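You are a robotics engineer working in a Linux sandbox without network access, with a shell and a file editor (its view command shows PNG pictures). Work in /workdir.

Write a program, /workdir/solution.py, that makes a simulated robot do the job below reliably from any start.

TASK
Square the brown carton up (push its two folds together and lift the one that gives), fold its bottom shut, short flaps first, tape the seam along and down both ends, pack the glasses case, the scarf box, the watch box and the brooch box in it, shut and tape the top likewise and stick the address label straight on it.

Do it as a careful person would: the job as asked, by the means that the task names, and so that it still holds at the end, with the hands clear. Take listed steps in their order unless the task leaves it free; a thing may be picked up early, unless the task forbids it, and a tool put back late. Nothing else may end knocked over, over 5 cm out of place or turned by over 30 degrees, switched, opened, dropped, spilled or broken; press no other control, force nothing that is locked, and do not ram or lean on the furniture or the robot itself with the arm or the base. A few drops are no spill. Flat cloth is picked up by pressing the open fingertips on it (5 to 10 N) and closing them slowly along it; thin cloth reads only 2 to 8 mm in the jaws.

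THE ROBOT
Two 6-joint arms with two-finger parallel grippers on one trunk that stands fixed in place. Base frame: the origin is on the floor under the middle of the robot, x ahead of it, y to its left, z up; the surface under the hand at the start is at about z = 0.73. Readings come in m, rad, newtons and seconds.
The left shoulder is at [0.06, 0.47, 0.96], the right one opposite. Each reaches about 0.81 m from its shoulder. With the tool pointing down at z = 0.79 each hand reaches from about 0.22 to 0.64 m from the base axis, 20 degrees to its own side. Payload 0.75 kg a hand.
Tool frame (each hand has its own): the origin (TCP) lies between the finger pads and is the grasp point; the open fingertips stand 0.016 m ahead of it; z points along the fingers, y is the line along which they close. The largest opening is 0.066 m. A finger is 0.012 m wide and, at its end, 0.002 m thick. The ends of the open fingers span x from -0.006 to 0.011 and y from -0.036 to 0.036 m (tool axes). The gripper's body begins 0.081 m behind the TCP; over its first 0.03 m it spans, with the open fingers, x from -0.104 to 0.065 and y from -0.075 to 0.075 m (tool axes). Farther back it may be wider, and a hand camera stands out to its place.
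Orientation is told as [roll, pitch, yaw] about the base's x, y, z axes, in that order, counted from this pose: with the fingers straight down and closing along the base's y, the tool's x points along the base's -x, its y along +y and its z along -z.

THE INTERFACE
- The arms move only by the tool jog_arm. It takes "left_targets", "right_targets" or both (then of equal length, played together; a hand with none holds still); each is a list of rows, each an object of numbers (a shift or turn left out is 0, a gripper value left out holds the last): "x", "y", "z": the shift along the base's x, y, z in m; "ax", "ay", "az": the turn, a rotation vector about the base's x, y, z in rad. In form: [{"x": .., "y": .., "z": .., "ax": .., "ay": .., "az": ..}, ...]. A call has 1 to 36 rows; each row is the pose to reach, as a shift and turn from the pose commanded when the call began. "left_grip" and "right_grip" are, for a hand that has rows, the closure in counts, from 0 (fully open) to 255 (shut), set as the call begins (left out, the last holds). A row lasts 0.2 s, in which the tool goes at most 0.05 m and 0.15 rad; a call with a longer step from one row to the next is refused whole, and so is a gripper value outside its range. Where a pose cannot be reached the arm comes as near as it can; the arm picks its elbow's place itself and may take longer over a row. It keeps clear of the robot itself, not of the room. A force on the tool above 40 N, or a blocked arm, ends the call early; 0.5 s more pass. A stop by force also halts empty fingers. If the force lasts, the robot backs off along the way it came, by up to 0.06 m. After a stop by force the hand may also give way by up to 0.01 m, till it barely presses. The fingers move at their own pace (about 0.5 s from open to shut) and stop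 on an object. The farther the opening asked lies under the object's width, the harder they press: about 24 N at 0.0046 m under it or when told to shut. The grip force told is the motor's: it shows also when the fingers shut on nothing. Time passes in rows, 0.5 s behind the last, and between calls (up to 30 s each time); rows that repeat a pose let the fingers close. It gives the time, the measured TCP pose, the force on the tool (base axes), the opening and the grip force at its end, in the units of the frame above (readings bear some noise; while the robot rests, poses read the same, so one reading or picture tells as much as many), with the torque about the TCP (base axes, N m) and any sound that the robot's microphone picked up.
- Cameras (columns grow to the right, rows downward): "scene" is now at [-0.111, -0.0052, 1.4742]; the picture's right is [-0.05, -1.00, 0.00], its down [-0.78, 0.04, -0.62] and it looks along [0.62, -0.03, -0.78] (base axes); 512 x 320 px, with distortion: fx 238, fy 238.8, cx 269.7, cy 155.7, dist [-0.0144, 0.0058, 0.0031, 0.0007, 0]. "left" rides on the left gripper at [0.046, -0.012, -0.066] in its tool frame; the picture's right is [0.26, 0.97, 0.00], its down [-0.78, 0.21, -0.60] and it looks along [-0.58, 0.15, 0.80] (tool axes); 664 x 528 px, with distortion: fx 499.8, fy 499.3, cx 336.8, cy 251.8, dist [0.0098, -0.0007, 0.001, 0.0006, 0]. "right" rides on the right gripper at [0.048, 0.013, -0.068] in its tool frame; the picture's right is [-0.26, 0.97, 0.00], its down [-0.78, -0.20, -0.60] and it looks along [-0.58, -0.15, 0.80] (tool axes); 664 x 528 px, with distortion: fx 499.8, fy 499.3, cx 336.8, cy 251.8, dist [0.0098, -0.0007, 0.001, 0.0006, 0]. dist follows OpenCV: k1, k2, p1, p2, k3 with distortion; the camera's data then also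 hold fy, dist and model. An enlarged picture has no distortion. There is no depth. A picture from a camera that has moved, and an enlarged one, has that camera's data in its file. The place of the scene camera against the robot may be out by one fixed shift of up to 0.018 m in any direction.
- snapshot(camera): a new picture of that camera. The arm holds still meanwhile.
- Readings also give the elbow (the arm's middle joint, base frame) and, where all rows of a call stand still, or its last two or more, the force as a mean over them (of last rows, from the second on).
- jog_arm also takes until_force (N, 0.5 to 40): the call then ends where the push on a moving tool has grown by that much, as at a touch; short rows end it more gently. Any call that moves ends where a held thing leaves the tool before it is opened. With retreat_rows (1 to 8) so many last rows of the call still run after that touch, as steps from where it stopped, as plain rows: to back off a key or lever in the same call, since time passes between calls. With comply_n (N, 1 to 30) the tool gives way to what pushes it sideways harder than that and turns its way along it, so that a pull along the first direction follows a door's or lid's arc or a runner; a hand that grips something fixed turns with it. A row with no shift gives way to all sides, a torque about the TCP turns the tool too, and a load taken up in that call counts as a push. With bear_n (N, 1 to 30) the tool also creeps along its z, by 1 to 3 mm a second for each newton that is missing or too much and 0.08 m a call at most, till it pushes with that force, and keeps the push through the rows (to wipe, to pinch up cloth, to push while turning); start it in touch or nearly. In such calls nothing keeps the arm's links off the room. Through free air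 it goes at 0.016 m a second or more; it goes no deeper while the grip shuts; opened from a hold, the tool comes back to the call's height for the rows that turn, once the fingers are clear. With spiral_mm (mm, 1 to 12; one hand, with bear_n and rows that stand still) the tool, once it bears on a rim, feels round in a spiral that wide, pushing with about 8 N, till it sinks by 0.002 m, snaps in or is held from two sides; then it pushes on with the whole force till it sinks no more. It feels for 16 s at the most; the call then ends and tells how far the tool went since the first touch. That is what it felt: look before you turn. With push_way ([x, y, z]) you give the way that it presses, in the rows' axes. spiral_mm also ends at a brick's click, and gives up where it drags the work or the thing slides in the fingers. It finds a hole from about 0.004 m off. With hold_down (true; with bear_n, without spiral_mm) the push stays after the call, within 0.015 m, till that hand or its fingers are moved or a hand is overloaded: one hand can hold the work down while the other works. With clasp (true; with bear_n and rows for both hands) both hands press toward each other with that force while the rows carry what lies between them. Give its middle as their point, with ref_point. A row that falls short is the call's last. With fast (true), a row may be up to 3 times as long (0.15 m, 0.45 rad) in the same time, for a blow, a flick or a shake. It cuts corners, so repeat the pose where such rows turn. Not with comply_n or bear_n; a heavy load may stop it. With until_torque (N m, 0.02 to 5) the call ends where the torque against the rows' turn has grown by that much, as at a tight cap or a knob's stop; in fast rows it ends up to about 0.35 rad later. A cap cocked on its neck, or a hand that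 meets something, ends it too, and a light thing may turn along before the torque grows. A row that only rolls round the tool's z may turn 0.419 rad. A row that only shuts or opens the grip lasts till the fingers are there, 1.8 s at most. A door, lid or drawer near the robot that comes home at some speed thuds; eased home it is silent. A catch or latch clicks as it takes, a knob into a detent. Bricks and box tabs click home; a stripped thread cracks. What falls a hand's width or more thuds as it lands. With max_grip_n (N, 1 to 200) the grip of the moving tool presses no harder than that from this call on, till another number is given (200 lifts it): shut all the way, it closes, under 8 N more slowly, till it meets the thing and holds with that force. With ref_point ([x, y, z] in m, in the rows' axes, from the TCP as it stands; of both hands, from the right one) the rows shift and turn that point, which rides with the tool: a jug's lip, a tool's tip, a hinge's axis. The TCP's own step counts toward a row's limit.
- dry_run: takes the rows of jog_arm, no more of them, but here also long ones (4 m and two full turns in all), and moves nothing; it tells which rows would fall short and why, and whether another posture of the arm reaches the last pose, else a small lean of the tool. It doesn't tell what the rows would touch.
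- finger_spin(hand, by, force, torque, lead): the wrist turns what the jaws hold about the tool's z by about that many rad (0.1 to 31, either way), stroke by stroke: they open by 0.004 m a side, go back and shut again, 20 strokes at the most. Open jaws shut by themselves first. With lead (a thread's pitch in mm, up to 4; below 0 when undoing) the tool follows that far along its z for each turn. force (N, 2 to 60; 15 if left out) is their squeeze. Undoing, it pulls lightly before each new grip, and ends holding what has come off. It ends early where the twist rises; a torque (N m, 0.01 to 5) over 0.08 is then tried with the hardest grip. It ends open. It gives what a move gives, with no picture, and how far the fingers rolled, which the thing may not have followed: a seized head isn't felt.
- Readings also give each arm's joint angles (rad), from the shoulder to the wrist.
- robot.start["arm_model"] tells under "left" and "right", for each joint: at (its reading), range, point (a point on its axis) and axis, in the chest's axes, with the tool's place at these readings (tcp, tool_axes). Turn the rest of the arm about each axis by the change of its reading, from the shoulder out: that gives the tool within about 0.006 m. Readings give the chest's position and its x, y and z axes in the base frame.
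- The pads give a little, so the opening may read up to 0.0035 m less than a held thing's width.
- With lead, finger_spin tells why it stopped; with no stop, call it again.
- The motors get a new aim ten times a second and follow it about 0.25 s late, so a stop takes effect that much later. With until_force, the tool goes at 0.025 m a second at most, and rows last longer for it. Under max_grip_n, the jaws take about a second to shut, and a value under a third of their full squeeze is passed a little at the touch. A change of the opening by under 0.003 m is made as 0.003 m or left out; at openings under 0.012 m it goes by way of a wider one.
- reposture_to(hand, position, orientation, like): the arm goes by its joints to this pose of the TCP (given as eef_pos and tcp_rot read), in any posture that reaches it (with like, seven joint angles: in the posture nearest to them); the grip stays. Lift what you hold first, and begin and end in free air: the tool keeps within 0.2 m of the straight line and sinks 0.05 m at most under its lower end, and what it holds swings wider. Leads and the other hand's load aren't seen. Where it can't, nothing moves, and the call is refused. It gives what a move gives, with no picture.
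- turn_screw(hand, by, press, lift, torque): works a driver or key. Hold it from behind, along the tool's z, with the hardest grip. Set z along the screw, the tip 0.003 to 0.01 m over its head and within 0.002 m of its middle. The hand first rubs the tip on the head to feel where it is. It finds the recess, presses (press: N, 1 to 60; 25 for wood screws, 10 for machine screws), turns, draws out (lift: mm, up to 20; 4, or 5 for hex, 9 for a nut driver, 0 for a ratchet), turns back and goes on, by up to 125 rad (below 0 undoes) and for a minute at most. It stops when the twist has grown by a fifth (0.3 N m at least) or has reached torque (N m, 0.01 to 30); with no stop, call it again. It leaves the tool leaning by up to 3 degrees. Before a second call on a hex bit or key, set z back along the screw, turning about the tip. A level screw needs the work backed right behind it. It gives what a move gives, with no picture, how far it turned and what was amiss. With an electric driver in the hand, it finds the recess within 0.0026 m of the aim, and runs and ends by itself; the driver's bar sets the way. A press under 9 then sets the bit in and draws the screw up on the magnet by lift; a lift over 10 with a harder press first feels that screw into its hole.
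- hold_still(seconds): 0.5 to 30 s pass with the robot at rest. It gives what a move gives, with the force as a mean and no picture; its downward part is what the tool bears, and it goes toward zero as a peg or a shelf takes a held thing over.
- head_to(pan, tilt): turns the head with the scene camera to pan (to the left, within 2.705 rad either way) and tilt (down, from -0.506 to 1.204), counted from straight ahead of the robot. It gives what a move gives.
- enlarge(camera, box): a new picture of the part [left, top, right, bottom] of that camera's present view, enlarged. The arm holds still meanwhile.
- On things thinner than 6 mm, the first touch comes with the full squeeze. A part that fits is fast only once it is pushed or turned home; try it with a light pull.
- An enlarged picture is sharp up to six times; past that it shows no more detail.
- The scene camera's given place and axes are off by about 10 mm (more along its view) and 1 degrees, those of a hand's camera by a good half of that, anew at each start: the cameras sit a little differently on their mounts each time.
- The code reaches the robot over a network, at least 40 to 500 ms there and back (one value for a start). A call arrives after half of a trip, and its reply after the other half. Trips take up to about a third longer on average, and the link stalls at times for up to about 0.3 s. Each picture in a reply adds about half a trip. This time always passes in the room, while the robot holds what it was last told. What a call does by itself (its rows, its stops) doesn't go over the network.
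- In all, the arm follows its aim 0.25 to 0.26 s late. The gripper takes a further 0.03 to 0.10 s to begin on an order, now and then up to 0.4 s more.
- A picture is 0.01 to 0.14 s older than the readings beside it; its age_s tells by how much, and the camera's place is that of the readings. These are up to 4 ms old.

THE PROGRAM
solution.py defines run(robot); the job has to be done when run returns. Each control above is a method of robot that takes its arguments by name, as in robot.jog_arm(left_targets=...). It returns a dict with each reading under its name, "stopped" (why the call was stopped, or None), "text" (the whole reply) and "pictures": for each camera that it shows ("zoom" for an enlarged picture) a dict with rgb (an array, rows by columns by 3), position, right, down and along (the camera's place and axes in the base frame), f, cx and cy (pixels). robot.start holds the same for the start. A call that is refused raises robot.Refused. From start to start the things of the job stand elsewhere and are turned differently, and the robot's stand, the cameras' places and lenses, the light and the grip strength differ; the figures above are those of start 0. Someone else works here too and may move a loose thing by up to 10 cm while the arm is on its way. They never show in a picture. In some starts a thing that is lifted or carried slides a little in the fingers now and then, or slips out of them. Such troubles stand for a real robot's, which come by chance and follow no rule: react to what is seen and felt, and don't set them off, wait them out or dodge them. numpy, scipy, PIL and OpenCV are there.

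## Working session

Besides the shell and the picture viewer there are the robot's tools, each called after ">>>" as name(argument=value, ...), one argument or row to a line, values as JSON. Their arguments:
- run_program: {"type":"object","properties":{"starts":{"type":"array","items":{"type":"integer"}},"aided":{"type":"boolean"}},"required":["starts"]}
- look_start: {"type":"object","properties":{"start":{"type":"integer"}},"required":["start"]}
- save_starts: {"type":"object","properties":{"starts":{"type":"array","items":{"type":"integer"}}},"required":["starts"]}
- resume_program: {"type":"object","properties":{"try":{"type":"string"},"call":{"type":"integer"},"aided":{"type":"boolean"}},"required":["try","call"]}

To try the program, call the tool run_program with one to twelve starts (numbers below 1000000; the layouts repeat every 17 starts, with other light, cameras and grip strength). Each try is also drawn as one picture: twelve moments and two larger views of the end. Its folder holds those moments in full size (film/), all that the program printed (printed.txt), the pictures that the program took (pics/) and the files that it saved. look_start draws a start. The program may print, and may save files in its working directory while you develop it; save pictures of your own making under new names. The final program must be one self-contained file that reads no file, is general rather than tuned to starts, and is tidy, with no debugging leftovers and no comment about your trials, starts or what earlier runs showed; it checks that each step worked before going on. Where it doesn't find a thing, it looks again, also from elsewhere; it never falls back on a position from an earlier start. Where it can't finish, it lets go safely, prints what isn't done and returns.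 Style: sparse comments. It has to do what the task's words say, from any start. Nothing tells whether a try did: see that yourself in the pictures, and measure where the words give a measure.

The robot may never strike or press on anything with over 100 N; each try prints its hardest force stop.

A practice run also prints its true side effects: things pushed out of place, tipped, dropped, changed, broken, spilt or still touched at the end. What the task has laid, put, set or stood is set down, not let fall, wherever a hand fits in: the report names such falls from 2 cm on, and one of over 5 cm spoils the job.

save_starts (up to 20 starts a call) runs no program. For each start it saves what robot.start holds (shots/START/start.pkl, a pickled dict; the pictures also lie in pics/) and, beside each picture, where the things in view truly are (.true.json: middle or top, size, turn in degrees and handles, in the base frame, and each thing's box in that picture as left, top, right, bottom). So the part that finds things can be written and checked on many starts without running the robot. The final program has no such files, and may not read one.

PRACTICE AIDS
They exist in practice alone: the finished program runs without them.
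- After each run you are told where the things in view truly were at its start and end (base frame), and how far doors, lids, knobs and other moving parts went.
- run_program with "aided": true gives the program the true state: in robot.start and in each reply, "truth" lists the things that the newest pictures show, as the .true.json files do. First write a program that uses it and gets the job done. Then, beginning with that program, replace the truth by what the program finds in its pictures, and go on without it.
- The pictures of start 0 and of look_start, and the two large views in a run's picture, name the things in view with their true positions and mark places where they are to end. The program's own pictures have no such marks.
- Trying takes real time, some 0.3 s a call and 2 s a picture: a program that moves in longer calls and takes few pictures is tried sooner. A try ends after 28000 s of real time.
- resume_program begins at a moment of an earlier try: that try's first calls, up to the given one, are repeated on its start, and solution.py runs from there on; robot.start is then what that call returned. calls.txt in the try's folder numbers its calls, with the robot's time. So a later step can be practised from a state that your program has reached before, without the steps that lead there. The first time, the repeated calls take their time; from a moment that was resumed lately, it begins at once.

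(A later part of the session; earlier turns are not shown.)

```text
truly, at the start (base frame, m): brown carton middle [0.479, -0.192, 0.732], turned -76.0 degrees; glasses case middle [0.482, 0.044, 0.748], turned -85.0 degrees; brown carton inside top [0.436, -0.203, 0.818], turned -76.0 degrees; scarf box middle [0.558, 0.075, 0.745], turned -90.0 degrees; watch box middle [0.37, 0.037, 0.75], turned 113.0 degrees; brooch box middle [0.414, 0.269, 0.744], turned 5.0 degrees; address label middle [0.659, 0.137, 0.805], turned -87.0 degrees; brown carton front bottom flap middle [0.388, -0.215, 0.732], turned to 0.0 degrees (shut 90.0, open 0.0); brown carton left bottom flap middle [0.383, -0.18, 0.739], turned to 0.0 degrees (shut 90.0, open 0.0); brown carton back bottom flap middle [0.43, -0.379, 0.742], turned to 0.0 degrees (shut 90.0, open 0.0); brown carton left wall middle [0.47, -0.158, 0.739], turned to 2.0 degrees (shut 90.0, open 0.0); brown carton back wall middle [0.521, -0.356, 0.742], turned to 178.0 degrees (shut 90.0, open 0.0); brown carton left top flap middle [0.557, -0.135, 0.739], turned to 0.0 degrees (shut 90.0, open 0.0); brown carton front top flap middle [0.57, -0.169, 0.732], turned to 0.0 degrees (shut 90.0, open 0.0); brown carton back top flap middle [0.612, -0.333, 0.742], turned to 0.0 degrees (shut 90.0, open 0.0); phone bridge middle [0.567, 0.295, 0.747], turned -90.0 degrees
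truly, at the end (base frame, m): brown carton middle [0.345, -0.28, 0.866], turned -6.0 degrees; glasses case middle [0.486, 0.052, 0.748], turned -83.0 degrees; brown carton inside top [0.354, -0.194, 0.911], turned -6.0 degrees; scarf box middle [0.558, 0.075, 0.745], turned -90.0 degrees; watch box middle [0.37, 0.037, 0.75], turned 113.0 degrees; brooch box middle [0.414, 0.269, 0.744], turned 5.0 degrees; address label middle [0.659, 0.137, 0.805], turned -87.0 degrees; battery pack middle [0.392, 0.49, 0.753], turned -86.0 degrees; purple turntable middle [0.382, 0.655, 0.739], turned -90.0 degrees; red tape gun middle [0.493, -0.567, 0.759], turned 8.0 degrees; brown carton front bottom flap middle [0.345, -0.279, 0.96], turned to 1.1 degrees (shut 90.0, open 0.0); side rail middle [0.567, 0.512, 0.747], turned -90.0 degrees; side rail middle [0.567, 0.462, 0.747], turned -90.0 degrees; light bar middle [0.567, 0.411, 0.752], turned 0.0 degrees; bar rest middle [0.567, 0.4, 0.736], turned -90.0 degrees; light bar middle [0.567, 0.359, 0.752], turned 0.0 degrees
truly, parts that move: brown carton front bottom flap turns from 90 (shut) to 0 (open) degrees: 0 at the start, -0.9 to 4.7 on the way, 1.1 at the end; brown carton left bottom flap turns from 90 (shut) to 0 (open) degrees: 0 at the start, -2.2 to 1.5 on the way, -1.1 at the end; brown carton back bottom flap turns from 90 (shut) to 0 (open) degrees: 0 at the start, -1.4 to 5.6 on the way, 0.9 at the end; brown carton left wall turns from 90 (shut) to 0 (open) degrees: 2 at the start, 2 to 135 on the way, 46.8 at the end; brown carton back wall turns from 90 (shut) to 0 (open) degrees: 178 at the start, 45 to 178 on the way, 133.2 at the end; brown carton left top flap turns from 90 (shut) to 0 (open) degrees: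 0 at the start, 0 to 0.9 on the way, 0.9 at the end; brown carton front top flap turns from 90 (shut) to 0 (open) degrees: 0 at the start, 0 to 1.4 on the way, 1 at the end; brown carton back top flap turns from 90 (shut) to 0 (open) degrees: 0 at the start, -0.7 to 0.4 on the way, -0.3 at the end
MARK 4:turn_it_for_taping cpu 17 call 210 t=411.4
FAILED shut and tape the bottom

start 156: the program ran to its end; ended at 1432 s after 760 calls; force stops 0; side effects: none; picture: runs/154_start156/film.png
truly, at the start (base frame, m): brown carton middle [0.487, -0.145, 0.732], turned -90.0 degrees; glasses case middle [0.453, 0.105, 0.748], turned -89.0 degrees; brown carton inside top [0.442, -0.145, 0.818], turned -90.0 degrees; scarf box middle [0.537, 0.105, 0.745], turned -92.0 degrees; watch box middle [0.367, 0.055, 0.75], turned -88.0 degrees; brooch box middle [0.39, 0.233, 0.744], turned 113.0 degrees; address label middle [0.65, 0.115, 0.805], turned -90.0 degrees; brown carton front bottom flap middle [0.393, -0.145, 0.732], turned to 0.0 degrees (shut 90.0, open 0.0); brown carton left bottom flap middle [0.397, -0.11, 0.739], turned to 0.0 degrees (shut 90.0, open 0.0); brown carton back bottom flap middle [0.393, -0.315, 0.742], turned to 0.0 degrees (shut 90.0, open 0.0); brown carton left wall middle [0.487, -0.11, 0.739], turned to 2.0 degrees (shut 90.0, open 0.0); brown carton back wall middle [0.487, -0.315, 0.742], turned to 178.0 degrees (shut 90.0, open 0.0); brown carton left top flap middle [0.577, -0.11, 0.739], turned to 0.0 degrees (shut 90.0, open 0.0); brown carton front top flap middle [0.581, -0.145, 0.732], turned to 0.0 degrees (shut 90.0, open 0.0); brown carton back top flap middle [0.581, -0.315, 0.742], turned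 to 0.0 degrees (shut 90.0, open 0.0); phone bridge middle [0.567, 0.295, 0.747], turned -90.0 degrees
truly, at the end (base frame, m): brown carton middle [0.394, -0.232, 0.782], turned 153.0 degrees; brown carton inside top [0.434, -0.155, 0.738], turned 153.0 degrees; scarf box middle [0.38, -0.17, 0.752], turned -27.0 degrees; address label middle [0.453, -0.121, 0.835], turned -116.0 degrees; battery pack middle [0.392, 0.49, 0.753], turned -86.0 degrees; purple turntable middle [0.382, 0.655, 0.739], turned -90.0 degrees; red tape gun middle [0.51, -0.565, 0.759], turned 10.0 degrees; side rail middle [0.567, 0.512, 0.747], turned -90.0 degrees; side rail middle [0.567, 0.462, 0.747], turned -90.0 degrees; light bar middle [0.567, 0.411, 0.752], turned 0.0 degrees; bar rest middle [0.567, 0.4, 0.736], turned -90.0 degrees; light bar middle [0.567, 0.359, 0.752], turned 0.0 degrees; phone bridge middle [0.567, 0.295, 0.747], turned -90.0 degrees; orange t-shirt middle [0.59, -0.809, 0.76], its own corners (two of the hem, then the upper outer ends) [[0.603, -0.843, 0.737], [0.607, -0.816, 0.731], [0.675, -0.751, 0.731], [0.489, -0.837, 0.731]], the middle of its top edge [0.572, -0.765, 0.732], 21% lying open
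truly, parts that move: brown carton front bottom flap turns from 90 (shut) to 0 (open) degrees: 0 at the start, -1.3 to 90.3 on the way, 90 at the end; brown carton left bottom flap turns from 90 (shut) to 0 (open) degrees: 0 at the start, 0 to 147.8 on the way, 89.7 at the end; brown carton back bottom flap turns from 90 (shut) to 0 (open) degrees: 0 at the start, 0 to 90.3 on the way, 90 at the end; brown carton left wall turns from 90 (shut) to 0 (open) degrees: 2 at the start, 2 to 135 on the way, 88.4 at the end; brown carton back wall turns from 90 (shut) to 0 (open) degrees: 178 at the start, 45 to 178 on the way, 91.6 at the end; brown carton left top flap turns from 90 (shut) to 0 (open) degrees: 0 at the start, -1.4 to 126.2 on the way, 90 at the end; brown carton front top flap turns from 90 (shut) to 0 (open) degrees: 0 at the start, -82.8 to 90.3 on the way, 90 at the end; brown carton back top flap turns from 90 (shut) to 0 (open) degrees: 0 at the start, -81.8 to 90.3 on the way, 90.2 at the end
MARK 12:stick_the_label_on cpu 5 call 760 t=1432.2
label 0.98740864 [ 2.351 -3.198  0.   ] 1.0846096791927444

start 157: the program ran to its end; ended at 1361 s after 720 calls; force stops 0; side effects: none; picture: runs/154_start157/film.png
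truly, at the start (base frame, m): brown carton middle [0.379, -0.094, 0.732], turned -95.0 degrees; glasses case middle [0.4, 0.134, 0.748], turned -91.0 degrees; brown carton inside top [0.335, -0.09, 0.818], turned -95.0 degrees; scarf box middle [0.497, 0.223, 0.745], turned 97.0 degrees; watch box middle [0.313, 0.092, 0.75], turned -47.0 degrees; brooch box middle [0.367, 0.29, 0.744], turned 105.0 degrees; address label middle [0.609, 0.095, 0.805], turned -60.0 degrees; brown carton left bottom flap middle [0.293, -0.051, 0.739], turned to 0.0 degrees (shut 90.0, open 0.0); brown carton front bottom flap middle [0.286, -0.085, 0.732], turned to 0.0 degrees (shut 90.0, open 0.0); brown carton left wall middle [0.382, -0.059, 0.739], turned to 2.0 degrees (shut 90.0, open 0.0); phone bridge middle [0.517, 0.345, 0.747], turned -90.0 degrees; brown carton back bottom flap middle [0.269, -0.255, 0.742], turned to 0.0 degrees (shut 90.0, open 0.0); brown carton back wall middle [0.363, -0.264, 0.742], turned to 178.0 degrees (shut 90.0, open 0.0); brown carton left top flap middle [0.472, -0.068, 0.739], turned to 0.0 degrees (shut 90.0, open 0.0); light bar middle [0.517, 0.409, 0.752], turned 0.0 degrees; brown carton front top flap middle [0.472, -0.103, 0.732], turned to 0.0 degrees (shut 90.0, open 0.0)
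truly, at the end (base frame, m): brown carton middle [0.393, -0.232, 0.782], turned 155.0 degrees; scarf box middle [0.379, -0.171, 0.752], turned -25.0 degrees; address label middle [0.443, -0.114, 0.835], turned -116.0 degrees; battery pack middle [0.342, 0.54, 0.753], turned -86.0 degrees; side rail middle [0.517, 0.512, 0.747], turned -90.0 degrees; light bar middle [0.517, 0.461, 0.752], turned 0.0 degrees; side rail middle [0.517, 0.562, 0.747], turned -90.0 degrees; purple turntable middle [0.332, 0.705, 0.739], turned -90.0 degrees; light bar middle [0.517, 0.409, 0.752], turned 0.0 degrees; bar rest middle [0.517, 0.45, 0.736], turned -90.0 degrees; orange t-shirt middle [0.54, -0.759, 0.76], its own corners (two of the hem, then the upper outer ends) [[0.553, -0.793, 0.737], [0.557, -0.766, 0.731], [0.625, -0.701, 0.731], [0.439, -0.787, 0.731]], the middle of its top edge [0.522, -0.715, 0.732], 21% lying open; phone bridge middle [0.517, 0.345, 0.747], turned -90.0 degrees; red tape gun middle [0.549, -0.464, 0.759], turned 20.0 degrees
truly, parts that move: brown carton left bottom flap turns from 90 (shut) to 0 (open) degrees: 0 at the start, 0 to 148 on the way, 89.7 at the end; brown carton front bottom flap turns from 90 (shut) to 0 (open) degrees: 0 at the start, -0.5 to 90.4 on the way, 90 at the end; brown carton left wall turns from 90 (shut) to 0 (open) degrees: 2 at the start, 2 to 135 on the way, 88.8 at the end; brown carton back bottom flap turns from 90 (shut) to 0 (open) degrees: 0 at the start, 0 to 90.4 on the way, 90 at the end; brown carton back wall turns from 90 (shut) to 0 (open) degrees: 178 at the start, 45 to 178 on the way, 91.2 at the end; brown carton left top flap turns from 90 (shut) to 0 (open) degrees: 0 at the start, 0 to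 126.1 on the way, 90 at the end; brown carton front top flap turns from 90 (shut) to 0 (open) degrees: 0 at the start, -83.3 to 90.3 on the way, 90 at the end; brown carton back top flap turns from 90 (shut) to 0 (open) degrees: 0 at the start, -85.6 to 90.3 on the way, 90.2 at the end
MARK 12:stick_the_label_on cpu 4 call 720 t=1360.9
label 0.9878565 [-2.369  3.32   0.   ] -0.5210103499229513

start 158: the program ran to its end; ended at 1698 s after 931 calls; force stops 0; side effects: none; picture: runs/154_start158/film.png
truly, at the start (base frame, m): brown carton middle [0.487, -0.145, 0.732], turned -90.0 degrees; glasses case middle [0.453, 0.105, 0.748], turned -89.0 degrees; brown carton inside top [0.442, -0.145, 0.818], turned -90.0 degrees; scarf box middle [0.537, 0.105, 0.745], turned -92.0 degrees; watch box middle [0.367, 0.055, 0.75], turned -88.0 degrees; brooch box middle [0.369, 0.221, 0.744], turned -39.0 degrees; address label middle [0.65, 0.115, 0.805], turned -90.0 degrees; brown carton left bottom flap middle [0.397, -0.11, 0.739], turned to 0.0 degrees (shut 90.0, open 0.0); brown carton front bottom flap middle [0.393, -0.145, 0.732], turned to 0.0 degrees (shut 90.0, open 0.0); brown carton left wall middle [0.487, -0.11, 0.739], turned to 2.0 degrees (shut 90.0, open 0.0); brown carton back bottom flap middle [0.393, -0.315, 0.742], turned to 0.0 degrees (shut 90.0, open 0.0); brown carton back wall middle [0.487, -0.315, 0.742], turned to 178.0 degrees (shut 90.0, open 0.0); brown carton left top flap middle [0.577, -0.11, 0.739], turned to 0.0 degrees (shut 90.0, open 0.0); brown carton front top flap middle [0.581, -0.145, 0.732], turned to 0.0 degrees (shut 90.0, open 0.0); brown carton back top flap middle [0.581, -0.315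, 0.742], turned to 0.0 degrees (shut 90.0, open 0.0); phone bridge middle [0.567, 0.295, 0.747], turned -90.0 degrees
truly, at the end (base frame, m): brown carton middle [0.38, -0.238, 0.782], turned 153.0 degrees; brown carton inside top [0.42, -0.161, 0.738], turned 153.0 degrees; scarf box middle [0.366, -0.179, 0.752], turned -27.0 degrees; address label middle [0.439, -0.122, 0.835], turned -116.0 degrees; battery pack middle [0.392, 0.49, 0.753], turned -86.0 degrees; purple turntable middle [0.382, 0.655, 0.739], turned -90.0 degrees; red tape gun middle [0.511, -0.571, 0.759], turned 8.0 degrees; side rail middle [0.567, 0.512, 0.747], turned -90.0 degrees; side rail middle [0.567, 0.462, 0.747], turned -90.0 degrees; light bar middle [0.567, 0.411, 0.752], turned 0.0 degrees; bar rest middle [0.567, 0.4, 0.736], turned -90.0 degrees; light bar middle [0.567, 0.359, 0.752], turned 0.0 degrees; phone bridge middle [0.567, 0.295, 0.747], turned -90.0 degrees; orange t-shirt middle [0.59, -0.809, 0.76], its own corners (two of the hem, then the upper outer ends) [[0.603, -0.843, 0.737], [0.607, -0.816, 0.731], [0.675, -0.751, 0.731], [0.489, -0.837, 0.731]], the middle of its top edge [0.572, -0.765, 0.732], 21% lying open
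truly, parts that move: brown carton left bottom flap turns from 90 (shut) to 0 (open) degrees: 0 at the start, 0 to 148.2 on the way, 89.7 at the end; brown carton front bottom flap turns from 90 (shut) to 0 (open) degrees: 0 at the start, -0.3 to 90.3 on the way, 90 at the end; brown carton left wall turns from 90 (shut) to 0 (open) degrees: 2 at the start, 2 to 135 on the way, 88.3 at the end; brown carton back bottom flap turns from 90 (shut) to 0 (open) degrees: 0 at the start, 0 to 90.3 on the way, 90 at the end; brown carton back wall turns from 90 (shut) to 0 (open) degrees: 178 at the start, 45 to 178 on the way, 91.7 at the end; brown carton left top flap turns from 90 (shut) to 0 (open) degrees: 0 at the start, -1.4 to 123.2 on the way, 90 at the end; brown carton front top flap turns from 90 (shut) to 0 (open) degrees: 0 at the start, -82.8 to 90.3 on the way, 89.9 at the end; brown carton back top flap turns from 90 (shut) to 0 (open) degrees: 0 at the start, -83.9 to 90.3 on the way, 90.2 at the end
MARK 12:stick_the_label_on cpu 5 call 931 t=1698.3
label 0.9945196 [4.724 1.583 0.   ] 0.5672166032513818

start 159: the program ran to its end; ended at 1267 s after 767 calls; force stops 0; side effects: none; picture: runs/154_start159/film.png
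truly, at the start (base frame, m): brown carton middle [0.487, -0.145, 0.732], turned -90.0 degrees; glasses case middle [0.453, 0.105, 0.748], turned -89.0 degrees; brown carton inside top [0.442, -0.145, 0.818], turned -90.0 degrees; scarf box middle [0.554, 0.086, 0.745], turned -89.0 degrees; watch box middle [0.367, 0.055, 0.75], turned -88.0 degrees; brooch box middle [0.336, 0.226, 0.744], turned 38.0 degrees; address label middle [0.65, 0.115, 0.805], turned -90.0 degrees; brown carton back bottom flap middle [0.393, -0.315, 0.742], turned to 0.0 degrees (shut 90.0, open 0.0); brown carton front bottom flap middle [0.393, -0.145, 0.732], turned to 0.0 degrees (shut 90.0, open 0.0); brown carton left bottom flap middle [0.397, -0.11, 0.739], turned to 0.0 degrees (shut 90.0, open 0.0); brown carton back wall middle [0.487, -0.315, 0.742], turned to 178.0 degrees (shut 90.0, open 0.0); brown carton left wall middle [0.487, -0.11, 0.739], turned to 2.0 degrees (shut 90.0, open 0.0); brown carton back top flap middle [0.581, -0.315, 0.742], turned to 0.0 degrees (shut 90.0, open 0.0); brown carton front top flap middle [0.581, -0.145, 0.732], turned to 0.0 degrees (shut 90.0, open 0.0); brown carton left top flap middle [0.577, -0.11, 0.739], turned to 0.0 degrees (shut 90.0, open 0.0); phone bridge middle [0.567, 0.295, 0.747], turned -90.0 degrees
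truly, at the end (base frame, m): brown carton middle [0.383, -0.244, 0.782], turned 153.0 degrees; brown carton inside top [0.422, -0.166, 0.738], turned 153.0 degrees; scarf box middle [0.368, -0.185, 0.752], turned 154.0 degrees; address label middle [0.445, -0.126, 0.835], turned -115.0 degrees; battery pack middle [0.392, 0.49, 0.753], turned -86.0 degrees; purple turntable middle [0.382, 0.655, 0.739], turned -90.0 degrees; side rail middle [0.567, 0.512, 0.747], turned -90.0 degrees; red tape gun middle [0.519, -0.575, 0.759], turned 9.0 degrees; side rail middle [0.567, 0.462, 0.747], turned -90.0 degrees; light bar middle [0.567, 0.411, 0.752], turned 0.0 degrees; bar rest middle [0.567, 0.4, 0.736], turned -90.0 degrees; light bar middle [0.567, 0.359, 0.752], turned 0.0 degrees; phone bridge middle [0.567, 0.295, 0.747], turned -90.0 degrees; orange t-shirt middle [0.59, -0.809, 0.76], its own corners (two of the hem, then the upper outer ends) [[0.603, -0.843, 0.737], [0.607, -0.816, 0.731], [0.675, -0.751, 0.731], [0.489, -0.837, 0.731]], the middle of its top edge [0.572, -0.765, 0.732], 21% lying open
truly, parts that move: brown carton back bottom flap turns from 90 (shut) to 0 (open) degrees: 0 at the start, 0 to 90.3 on the way, 90 at the end; brown carton front bottom flap turns from 90 (shut) to 0 (open) degrees: 0 at the start, -0.3 to 90.3 on the way, 90 at the end; brown carton left bottom flap turns from 90 (shut) to 0 (open) degrees: 0 at the start, 0 to 148.1 on the way, 89.7 at the end; brown carton back wall turns from 90 (shut) to 0 (open) degrees: 178 at the start, 45 to 178 on the way, 92.2 at the end; brown carton left wall turns from 90 (shut) to 0 (open) degrees: 2 at the start, 2 to 135 on the way, 87.8 at the end; brown carton back top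 flap turns from 90 (shut) to 0 (open) degrees: 0 at the start, -83.5 to 90.3 on the way, 90.3 at the end; brown carton front top flap turns from 90 (shut) to 0 (open) degrees: 0 at the start, -85.9 to 90.3 on the way, 90 at the end; brown carton left top flap turns from 90 (shut) to 0 (open) degrees: 0 at the start, -1.4 to 126.2 on the way, 90 at the end
MARK 12:stick_the_label_on cpu 4 call 767 t=1266.4
label 0.9881238 [6.518 4.765 0.   ] 2.0352937209185993

start 160: the program ran to its end; ended at 1501 s after 806 calls; force stops 1, the hardest at 40 N; side effects: none; picture: runs/154_start160/film.png
truly, at the start (base frame, m): brown carton middle [0.301, -0.182, 0.732], turned -76.0 degrees; glasses case middle [0.357, 0.093, 0.748], turned -89.0 degrees; brown carton inside top [0.258, -0.192, 0.818], turned -76.0 degrees; scarf box middle [0.433, 0.112, 0.745], turned -85.0 degrees; watch box middle [0.274, 0.158, 0.75], turned 4.0 degrees; brooch box middle [0.34, 0.301, 0.744], turned -82.0 degrees; address label middle [0.531, 0.078, 0.805], turned -76.0 degrees; brown carton back top flap middle [0.433, -0.324, 0.742], turned to 0.0 degrees (shut 90.0, open 0.0); brown carton back wall middle [0.342, -0.347, 0.742], turned to 178.0 degrees (shut 90.0, open 0.0); brown carton front top flap middle [0.392, -0.159, 0.732], turned to 0.0 degrees (shut 90.0, open 0.0); brown carton left top flap middle [0.38, -0.126, 0.739], turned to 0.0 degrees (shut 90.0, open 0.0); leaflet middle [0.711, -0.334, 0.863], turned -92.0 degrees; red tape gun middle [0.418, -0.519, 0.759], turned 20.0 degrees; brown carton left wall middle [0.293, -0.147, 0.739], turned to 2.0 degrees (shut 90.0, open 0.0); brown carton back bottom flap middle [0.251, -0.369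, 0.742], turned to 0.0 degrees (shut 90.0, open 0.0); brown carton left bottom flap middle [0.205, -0.169, 0.739], turned to 0.0 degrees (shut 90.0, open 0.0)
truly, at the end (base frame, m): brown carton middle [0.385, -0.228, 0.782], turned 154.0 degrees; brown carton inside top [0.423, -0.15, 0.738], turned 154.0 degrees; scarf box middle [0.367, -0.167, 0.752], turned -26.0 degrees; address label middle [0.44, -0.11, 0.835], turned -115.0 degrees; battery pack middle [0.292, 0.49, 0.753], turned -86.0 degrees; side rail middle [0.467, 0.512, 0.747], turned -90.0 degrees; side rail middle [0.467, 0.462, 0.747], turned -90.0 degrees; purple turntable middle [0.282, 0.655, 0.739], turned -90.0 degrees; light bar middle [0.467, 0.411, 0.752], turned 0.0 degrees; red tape gun middle [0.424, -0.516, 0.759], turned 21.0 degrees; bar rest middle [0.467, 0.4, 0.736], turned -90.0 degrees; light bar middle [0.467, 0.359, 0.752], turned 0.0 degrees; orange t-shirt middle [0.49, -0.809, 0.76], its own corners (two of the hem, then the upper outer ends) [[0.504, -0.843, 0.737], [0.507, -0.816, 0.731], [0.575, -0.751, 0.731], [0.389, -0.837, 0.731]], the middle of its top edge [0.472, -0.765, 0.732], 21% lying open; phone bridge middle [0.467, 0.295, 0.747], turned -90.0 degrees; slotted post middle [0.367, 0.89, 0.817], turned -90.0 degrees
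truly, parts that move: brown carton back top flap turns from 90 (shut) to 0 (open) degrees: 0 at the start, -81 to 90.3 on the way, 90.2 at the end; brown carton back wall turns from 90 (shut) to 0 (open) degrees: 178 at the start, 45 to 178 on the way, 91.4 at the end; brown carton front top flap turns from 90 (shut) to 0 (open) degrees: 0 at the start, -83.1 to 90.3 on the way, 90 at the end; brown carton left top flap turns from 90 (shut) to 0 (open) degrees: 0 at the start, 0 to 122.8 on the way, 90 at the end; brown carton left wall turns from 90 (shut) to 0 (open) degrees: 2 at the start, 2 to 135 on the way, 88.6 at the end; brown carton back bottom flap turns from 90 (shut) to 0 (open) degrees: 0 at the start, -1.3 to 90.3 on the way, 90 at the end; brown carton left bottom flap turns from 90 (shut) to 0 (open) degrees: 0 at the start, 0 to 147.4 on the way, 89.7 at the end; brown carton front bottom flap turns from 90 (shut) to 0 (open) degrees: 0 at the start, -0.9 to 90.3 on the way, 90 at the end
MARK 12:stick_the_label_on cpu 4 call 806 t=1501.0
label 0.99140453 [-0.226  2.249  0.   ] 0.8201459389571739

start 161: the program ran to its end; ended at 1146 s after 732 calls; force stops 0; side effects: none; picture: runs/154_start161/film.png
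truly, at the start (base frame, m): brown carton middle [0.487, -0.145, 0.732], turned -90.0 degrees; glasses case middle [0.451, 0.083, 0.748], turned 80.0 degrees; brown carton inside top [0.442, -0.145, 0.818], turned -90.0 degrees; scarf box middle [0.565, 0.132, 0.745], turned 87.0 degrees; watch box middle [0.367, 0.055, 0.75], turned -88.0 degrees; brooch box middle [0.34, 0.246, 0.744], turned -116.0 degrees; address label middle [0.65, 0.115, 0.805], turned -90.0 degrees; brown carton front bottom flap middle [0.393, -0.145, 0.732], turned to 0.0 degrees (shut 90.0, open 0.0); brown carton back bottom flap middle [0.393, -0.315, 0.742], turned to 0.0 degrees (shut 90.0, open 0.0); brown carton left bottom flap middle [0.397, -0.11, 0.739], turned to 0.0 degrees (shut 90.0, open 0.0); brown carton back wall middle [0.487, -0.315, 0.742], turned to 178.0 degrees (shut 90.0, open 0.0); brown carton left wall middle [0.487, -0.11, 0.739], turned to 2.0 degrees (shut 90.0, open 0.0); brown carton left top flap middle [0.577, -0.11, 0.739], turned to 0.0 degrees (shut 90.0, open 0.0); brown carton front top flap middle [0.581, -0.145, 0.732], turned to 0.0 degrees (shut 90.0, open 0.0); brown carton back top flap middle [0.581, -0.315, 0.742], turned to 0.0 degrees (shut 90.0, open 0.0)
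truly, at the end (base frame, m): brown carton middle [0.392, -0.242, 0.782], turned 155.0 degrees; scarf box middle [0.378, -0.184, 0.752], turned 156.0 degrees; address label middle [0.448, -0.124, 0.835], turned -114.0 degrees; battery pack middle [0.392, 0.49, 0.753], turned -86.0 degrees; purple turntable middle [0.382, 0.655, 0.739], turned -90.0 degrees; red tape gun middle [0.517, -0.571, 0.759], turned 10.0 degrees; side rail middle [0.567, 0.512, 0.747], turned -90.0 degrees; side rail middle [0.567, 0.462, 0.747], turned -90.0 degrees; light bar middle [0.567, 0.411, 0.752], turned 0.0 degrees; bar rest middle [0.567, 0.4, 0.736], turned -90.0 degrees; light bar middle [0.567, 0.359, 0.752], turned 0.0 degrees; phone bridge middle [0.567, 0.295, 0.747], turned -90.0 degrees; orange t-shirt middle [0.59, -0.809, 0.76], its own corners (two of the hem, then the upper outer ends) [[0.603, -0.843, 0.737], [0.607, -0.816, 0.731], [0.675, -0.751, 0.731], [0.489, -0.837, 0.731]], the middle of its top edge [0.572, -0.765, 0.732], 21% lying open
truly, parts that move: brown carton front bottom flap turns from 90 (shut) to 0 (open) degrees: 0 at the start, -0.8 to 90.3 on the way, 90 at the end; brown carton back bottom flap turns from 90 (shut) to 0 (open) degrees: 0 at the start, -1 to 90.3 on the way, 90 at the end; brown carton left bottom flap turns from 90 (shut) to 0 (open) degrees: 0 at the start, 0 to 147.7 on the way, 89.7 at the end; brown carton back wall turns from 90 (shut) to 0 (open) degrees: 178 at the start, 45 to 178 on the way, 91.9 at the end; brown carton left wall turns from 90 (shut) to 0 (open) degrees: 2 at the start, 2 to 135 on the way, 88.1 at the end; brown carton left top flap turns from 90 (shut) to 0 (open) degrees: 0 at the start, -1.3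 to 126.2 on the way, 90 at the end; brown carton front top flap turns from 90 (shut) to 0 (open) degrees: 0 at the start, -84 to 90.3 on the way, 90.1 at the end; brown carton back top flap turns from 90 (shut) to 0 (open) degrees: 0 at the start, -84.2 to 90.3 on the way, 90.2 at the end
MARK 12:stick_the_label_on cpu 5 call 732 t=1145.7
label 0.9886082 [4.247 2.372 0.   ] 1.1305952662060073

start 162: the program ran to its end; ended at 1015 s after 652 calls; force stops 0; side effects: none; picture: runs/154_start162/film.png
truly, at the start (base frame, m): brown carton middle [0.421, -0.106, 0.732], turned -63.0 degrees; glasses case middle [0.422, 0.194, 0.748], turned -94.0 degrees; brown carton inside top [0.381, -0.126, 0.818], turned -63.0 degrees; scarf box middle [0.526, 0.178, 0.745], turned 94.0 degrees; watch box middle [0.317, 0.079, 0.75], turned 25.0 degrees; brooch box middle [0.319, 0.221, 0.744], turned -66.0 degrees; address label middle [0.616, 0.109, 0.805], turned -83.0 degrees; brown carton left bottom flap middle [0.325, -0.115, 0.739], turned to 0.0 degrees (shut 90.0, open 0.0); brown carton front bottom flap middle [0.338, -0.148, 0.732], turned to 0.0 degrees (shut 90.0, open 0.0); brown carton left wall middle [0.405, -0.074, 0.739], turned to 2.0 degrees (shut 90.0, open 0.0); brown carton back bottom flap middle [0.414, -0.3, 0.742], turned to 0.0 degrees (shut 90.0, open 0.0); brown carton left top flap middle [0.486, -0.034, 0.739], turned to 0.0 degrees (shut 90.0, open 0.0); brown carton back wall middle [0.498, -0.257, 0.742], turned to 178.0 degrees (shut 90.0, open 0.0); brown carton front top flap middle [0.505, -0.063, 0.732], turned to 0.0 degrees (shut 90.0, open 0.0); brown carton back top flap middle [0.582, -0.215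, 0.742], turned to 0.0 degrees (shut 90.0, open 0.0); phone bridge middle [0.517, 0.345, 0.747], turned -90.0 degrees
truly, at the end (base frame, m): brown carton middle [0.317, -0.212, 0.866], turned -32.0 degrees; glasses case middle [0.422, 0.194, 0.748], turned -94.0 degrees; brown carton inside top [0.363, -0.139, 0.911], turned -32.0 degrees; scarf box middle [0.526, 0.178, 0.745], turned 94.0 degrees; watch box middle [0.317, 0.079, 0.75], turned 25.0 degrees; brooch box middle [0.319, 0.221, 0.744], turned -66.0 degrees; address label middle [0.616, 0.109, 0.805], turned -83.0 degrees; battery pack middle [0.342, 0.54, 0.753], turned -86.0 degrees; side rail middle [0.517, 0.512, 0.747], turned -90.0 degrees; light bar middle [0.517, 0.461, 0.752], turned 0.0 degrees; side rail middle [0.517, 0.562, 0.747], turned -90.0 degrees; light bar middle [0.517, 0.409, 0.752], turned 0.0 degrees; bar rest middle [0.517, 0.45, 0.736], turned -90.0 degrees; purple turntable middle [0.332, 0.705, 0.739], turned -90.0 degrees; phone bridge middle [0.517, 0.345, 0.747], turned -90.0 degrees; orange t-shirt middle [0.54, -0.759, 0.76], its own corners (two of the hem, then the upper outer ends) [[0.553, -0.793, 0.737], [0.557, -0.766, 0.731], [0.625, -0.701, 0.731], [0.439, -0.787, 0.731]], the middle of its top edge [0.522, -0.715, 0.732], 21% lying open
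truly, parts that move: brown carton left bottom flap turns from 90 (shut) to 0 (open) degrees: 0 at the start, 0 to 147.5 on the way, 90 at the end; brown carton front bottom flap turns from 90 (shut) to 0 (open) degrees: 0 at the start, -0.9 to 90.3 on the way, 89.2 at the end; brown carton left wall turns from 90 (shut) to 0 (open) degrees: 2 at the start, 2 to 135 on the way, 87.9 at the end; brown carton back bottom flap turns from 90 (shut) to 0 (open) degrees: 0 at the start, 0 to 90.3 on the way, 90.3 at the end; brown carton left top flap turns from 90 (shut) to 0 (open) degrees: 0 at the start, 0 to 0 on the way, 0 at the end; brown carton back wall turns from 90 (shut) to 0 (open) degrees: 178 at the start, 45 to 178 on the way, 92.1 at the end; brown carton front top flap turns from 90 (shut) to 0 (open) degrees: 0 at the start, -0.2 to 3.4 on the way, 0.7 at the end; brown carton back top flap turns from 90 (shut) to 0 (open) degrees: 0 at the start, -1.4 to 1.9 on the way, 0.5 at the end
MARK 5:shut_and_tape_the_bottom cpu 41 call 597 t=930.1
FAILED turn it upright

start 163: the program ran to its end; ended at 1270 s after 774 calls; force stops 0; side effects: none; picture: runs/154_start163/film.png
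truly, at the start (base frame, m): brown carton middle [0.475, -0.123, 0.732], turned -88.0 degrees; glasses case middle [0.405, 0.118, 0.748], turned -89.0 degrees; brown carton inside top [0.43, -0.125, 0.818], turned -88.0 degrees; scarf box middle [0.506, 0.125, 0.745], turned -87.0 degrees; watch box middle [0.312, 0.148, 0.75], turned -97.0 degrees; brooch box middle [0.47, 0.27, 0.744], turned 126.0 degrees; address label middle [0.632, 0.179, 0.805], turned -73.0 degrees; brown carton left bottom flap middle [0.383, -0.091, 0.739], turned to 0.0 degrees (shut 90.0, open 0.0); brown carton front bottom flap middle [0.381, -0.126, 0.732], turned to 0.0 degrees (shut 90.0, open 0.0); brown carton left wall middle [0.473, -0.088, 0.739], turned to 2.0 degrees (shut 90.0, open 0.0); brown carton back bottom flap middle [0.386, -0.296, 0.742], turned to 0.0 degrees (shut 90.0, open 0.0); brown carton left top flap middle [0.563, -0.085, 0.739], turned to 0.0 degrees (shut 90.0, open 0.0); brown carton back wall middle [0.48, -0.293, 0.742], turned to 178.0 degrees (shut 90.0, open 0.0); brown carton front top flap middle [0.568, -0.12, 0.732], turned to 0.0 degrees (shut 90.0, open 0.0); phone bridge middle [0.517, 0.345, 0.747], turned -90.0 degrees; light bar middle [0.517, 0.409, 0.752], turned 0.0 degrees
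truly, at the end (base frame, m): brown carton middle [0.39, -0.227, 0.782], turned 153.0 degrees; brooch box middle [0.52, -0.152, 0.751], turned 152.0 degrees; address label middle [0.45, -0.109, 0.835], turned -117.0 degrees; battery pack middle [0.342, 0.54, 0.753], turned -86.0 degrees; side rail middle [0.517, 0.512, 0.747], turned -90.0 degrees; light bar middle [0.517, 0.461, 0.752], turned 0.0 degrees; side rail middle [0.517, 0.562, 0.747], turned -90.0 degrees; light bar middle [0.517, 0.409, 0.752], turned 0.0 degrees; purple turntable middle [0.332, 0.705, 0.739], turned -90.0 degrees; bar rest middle [0.517, 0.45, 0.736], turned -90.0 degrees; red tape gun middle [0.49, -0.5, 0.759], turned 13.0 degrees; orange t-shirt middle [0.54, -0.759, 0.76], its own corners (two of the hem, then the upper outer ends) [[0.554, -0.793, 0.737], [0.557, -0.766, 0.731], [0.625, -0.701, 0.731], [0.439, -0.787, 0.731]], the middle of its top edge [0.522, -0.715, 0.732], 21% lying open; phone bridge middle [0.517, 0.345, 0.747], turned -90.0 degrees
truly, parts that move: brown carton left bottom flap turns from 90 (shut) to 0 (open) degrees: 0 at the start, 0 to 147.3 on the way, 89.7 at the end; brown carton front bottom flap turns from 90 (shut) to 0 (open) degrees: 0 at the start, -1.8 to 90.3 on the way, 90 at the end; brown carton left wall turns from 90 (shut) to 0 (open) degrees: 2 at the start, 2 to 135 on the way, 88.2 at the end; brown carton back bottom flap turns from 90 (shut) to 0 (open) degrees: 0 at the start, -2.5 to 90.3 on the way, 90 at the end; brown carton left top flap turns from 90 (shut) to 0 (open) degrees: 0 at the start, 0 to 126.2 on the way, 90 at the end; brown carton back wall turns from 90 (shut) to 0 (open) degrees: 178 at the start, 45 to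 178 on the way, 91.8 at the end; brown carton front top flap turns from 90 (shut) to 0 (open) degrees: 0 at the start, -82 to 90.3 on the way, 90 at the end; brown carton right bottom flap turns from 90 (shut) to 0 (open) degrees: -0 at the start, -0 to 147.1 on the way, 89.7 at the end
MARK 12:stick_the_label_on cpu 5 call 774 t=1270.4
label 0.9845954 [2.757 4.769 0.   ] 0.038912931857458415
```

```bash
cd /workdir; for k in 162 132 148; do echo == $k; sed -n '/MARK [0-9]/,$p' runs/154_start$k/log.txt | grep -E "MARK [0-9]|Trouble|^\[|FAILED|miss|LIMIT" | cut -c1-200 | tail -32; done
```

```text
== 162
MARK 0:find_the_things cpu 13 call 47 t=83.5
MARK 1:square_the_carton_up cpu 13 call 85 t=162.9
MARK 2:stand_it_on_its_top cpu 2 call 104 t=189.6
MARK 3:fold_the_bottom's_short_flaps cpu 1 call 117 t=216.7
MARK 4:turn_it_for_taping cpu 1 call 133 t=240.7
   r 7.0/3.9   give -5.0   r 6.9/3.9   give -5.0   r 6.9/3.9   give -5.0   r 6.9/4.0   give -3.3   r 6.9/3.9   give -5.0Trouble: the roller does not come to bear on the carton
['<lambda>:54', 'seal:32', 'tape_seam:417', 'strip:356', 'far_end:277', 'bear:261']
MARK 5:shut_and_tape_the_bottom cpu 41 call 597 t=930.1
Trouble: out of reach
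['turn_up:41', 'turn_over:231', 'clasp:203', 'lead:143', 'follow:10', 'follow:138']
Trouble: out of reach
['turn_up:41', 'turn_over:231', 'clasp:204', 'settle:166', 'follow:10', 'follow:138']
Trouble: out of reach
['turn_up:41', 'turn_over:231', 'clasp:201', 'approach:406', 'hover:199', 'travel:217', 'take_routes:242', 'follow:10', 'follow:138']
FAILED turn it upright
== 132
   [226] miss carton #1 [0.672 0.538]
   [227] miss carton #2 [0.669 0.532]
Trouble: the carton is not seen as it should be
['<lambda>:54', 'seal:31', 'fold_long_flaps:486', 'hold:460', 'find_box:380', 'find_carton:372', '_s:115', 'search:320']
   [238] miss carton #1 [0.652 0.623]
   [239] miss carton #2 [0.654 0.613]
   [241] miss carton #3 [0.622 0.661]
   [242] miss carton #4 [0.626 0.658]
   [247] miss carton #1 [0.661 0.659]
   [248] miss carton #2 [0.636 0.652]
   [250] miss carton #3 [0.631 0.657]
   [251] miss carton #4 [0.629 0.663]
   [264] miss carton #1 [0.805 0.41 ]
Trouble: a long flap does not go down
['<lambda>:54', 'seal:31', 'fold_long_flaps:486', 'hold:461', 'lies_flat:413']
   [275] miss carton #1 [0.824 0.914]
   LIMIT left -0.07 q=[ 0.83  1.1   0.2   0.34  1.19 -0.51] over=0 ['<lambda>:395', 'hover:392']
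   [278] miss carton #1 [0.807 0.881]
   LIMIT left -0.07 q=[ 0.83  1.11  0.2   0.35  1.19 -0.52] over=0 ['<lambda>:395', 'hover:392']
   LIMIT left -0.07 q=[ 0.83  1.11  0.2   0.35  1.19 -0.52] over=0 ['fold_long_flaps:483', 'both:417']
   LIMIT left -0.07 q=[ 0.83  1.11  0.2   0.35  1.19 -0.52] over=0 ['fold_long_flaps:483', 'both:417']
   LIMIT left -0.07 q=[ 0.83  1.11  0.2   0.35  1.19 -0.52] over=0 ['fold_long_flaps:483', 'both:417']
   LIMIT left -0.07 q=[ 0.87  1.1   0.2   0.36  1.19 -0.5 ] over=0 ['both:418', 'bend:401']
   LIMIT left -0.07 q=[ 0.91  1.1   0.2   0.32  1.18 -0.45] over=0 ['both:418', 'bend:401']
   LIMIT left -0.07 q=[ 0.94  1.11  0.2   0.3   1.16 -0.43] over=0 ['both:418', 'bend:401']
   LIMIT left -0.07 q=[ 0.95  1.13  0.2   0.29  1.14 -0.41] over=0 ['both:418', 'bend:401']
   LIMIT left -0.07 q=[ 0.95  1.13  0.2   0.29  1.14 -0.41] over=0 ['both:418', 'bend:401']
   LIMIT left -0.07 q=[ 0.97  1.15  0.2   0.27  1.12 -0.4 ] over=0 ['fold_long_flaps:483', 'both:419']
   [291] miss carton #1 [0.755 0.638]
Trouble: a long flap does not go down
['<lambda>:54', 'seal:31', 'fold_long_flaps:486', 'hold:461', 'lies_flat:413']
FAILED shut and tape the bottom
== 148
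MARK 0:find_the_things cpu 12 call 47 t=86.4
MARK 1:square_the_carton_up cpu 6 call 76 t=153.8
   [80] miss carton #1 [0.826 0.605]
   [81] miss carton #2 [0.796 0.61 ]
   [85] miss carton #1 [0.83  0.611]
   [86] miss carton #2 [0.795 0.617]
MARK 2:stand_it_on_its_top cpu 3 call 100 t=197.4
MARK 3:fold_the_bottom's_short_flaps cpu 1 call 115 t=227.8
MARK 4:turn_it_for_taping cpu 1 call 129 t=250.6
Trouble: the right long flap does not stay down
['<lambda>:54', 'seal:31', 'fold_long_flaps:486', 'hold:473']
Trouble: the right long flap does not stay down
['<lambda>:54', 'seal:31', 'fold_long_flaps:486', 'hold:473']
Trouble: the right long flap does not stay down
['<lambda>:54', 'seal:31', 'fold_long_flaps:486', 'hold:473']
FAILED shut and tape the bottom
```

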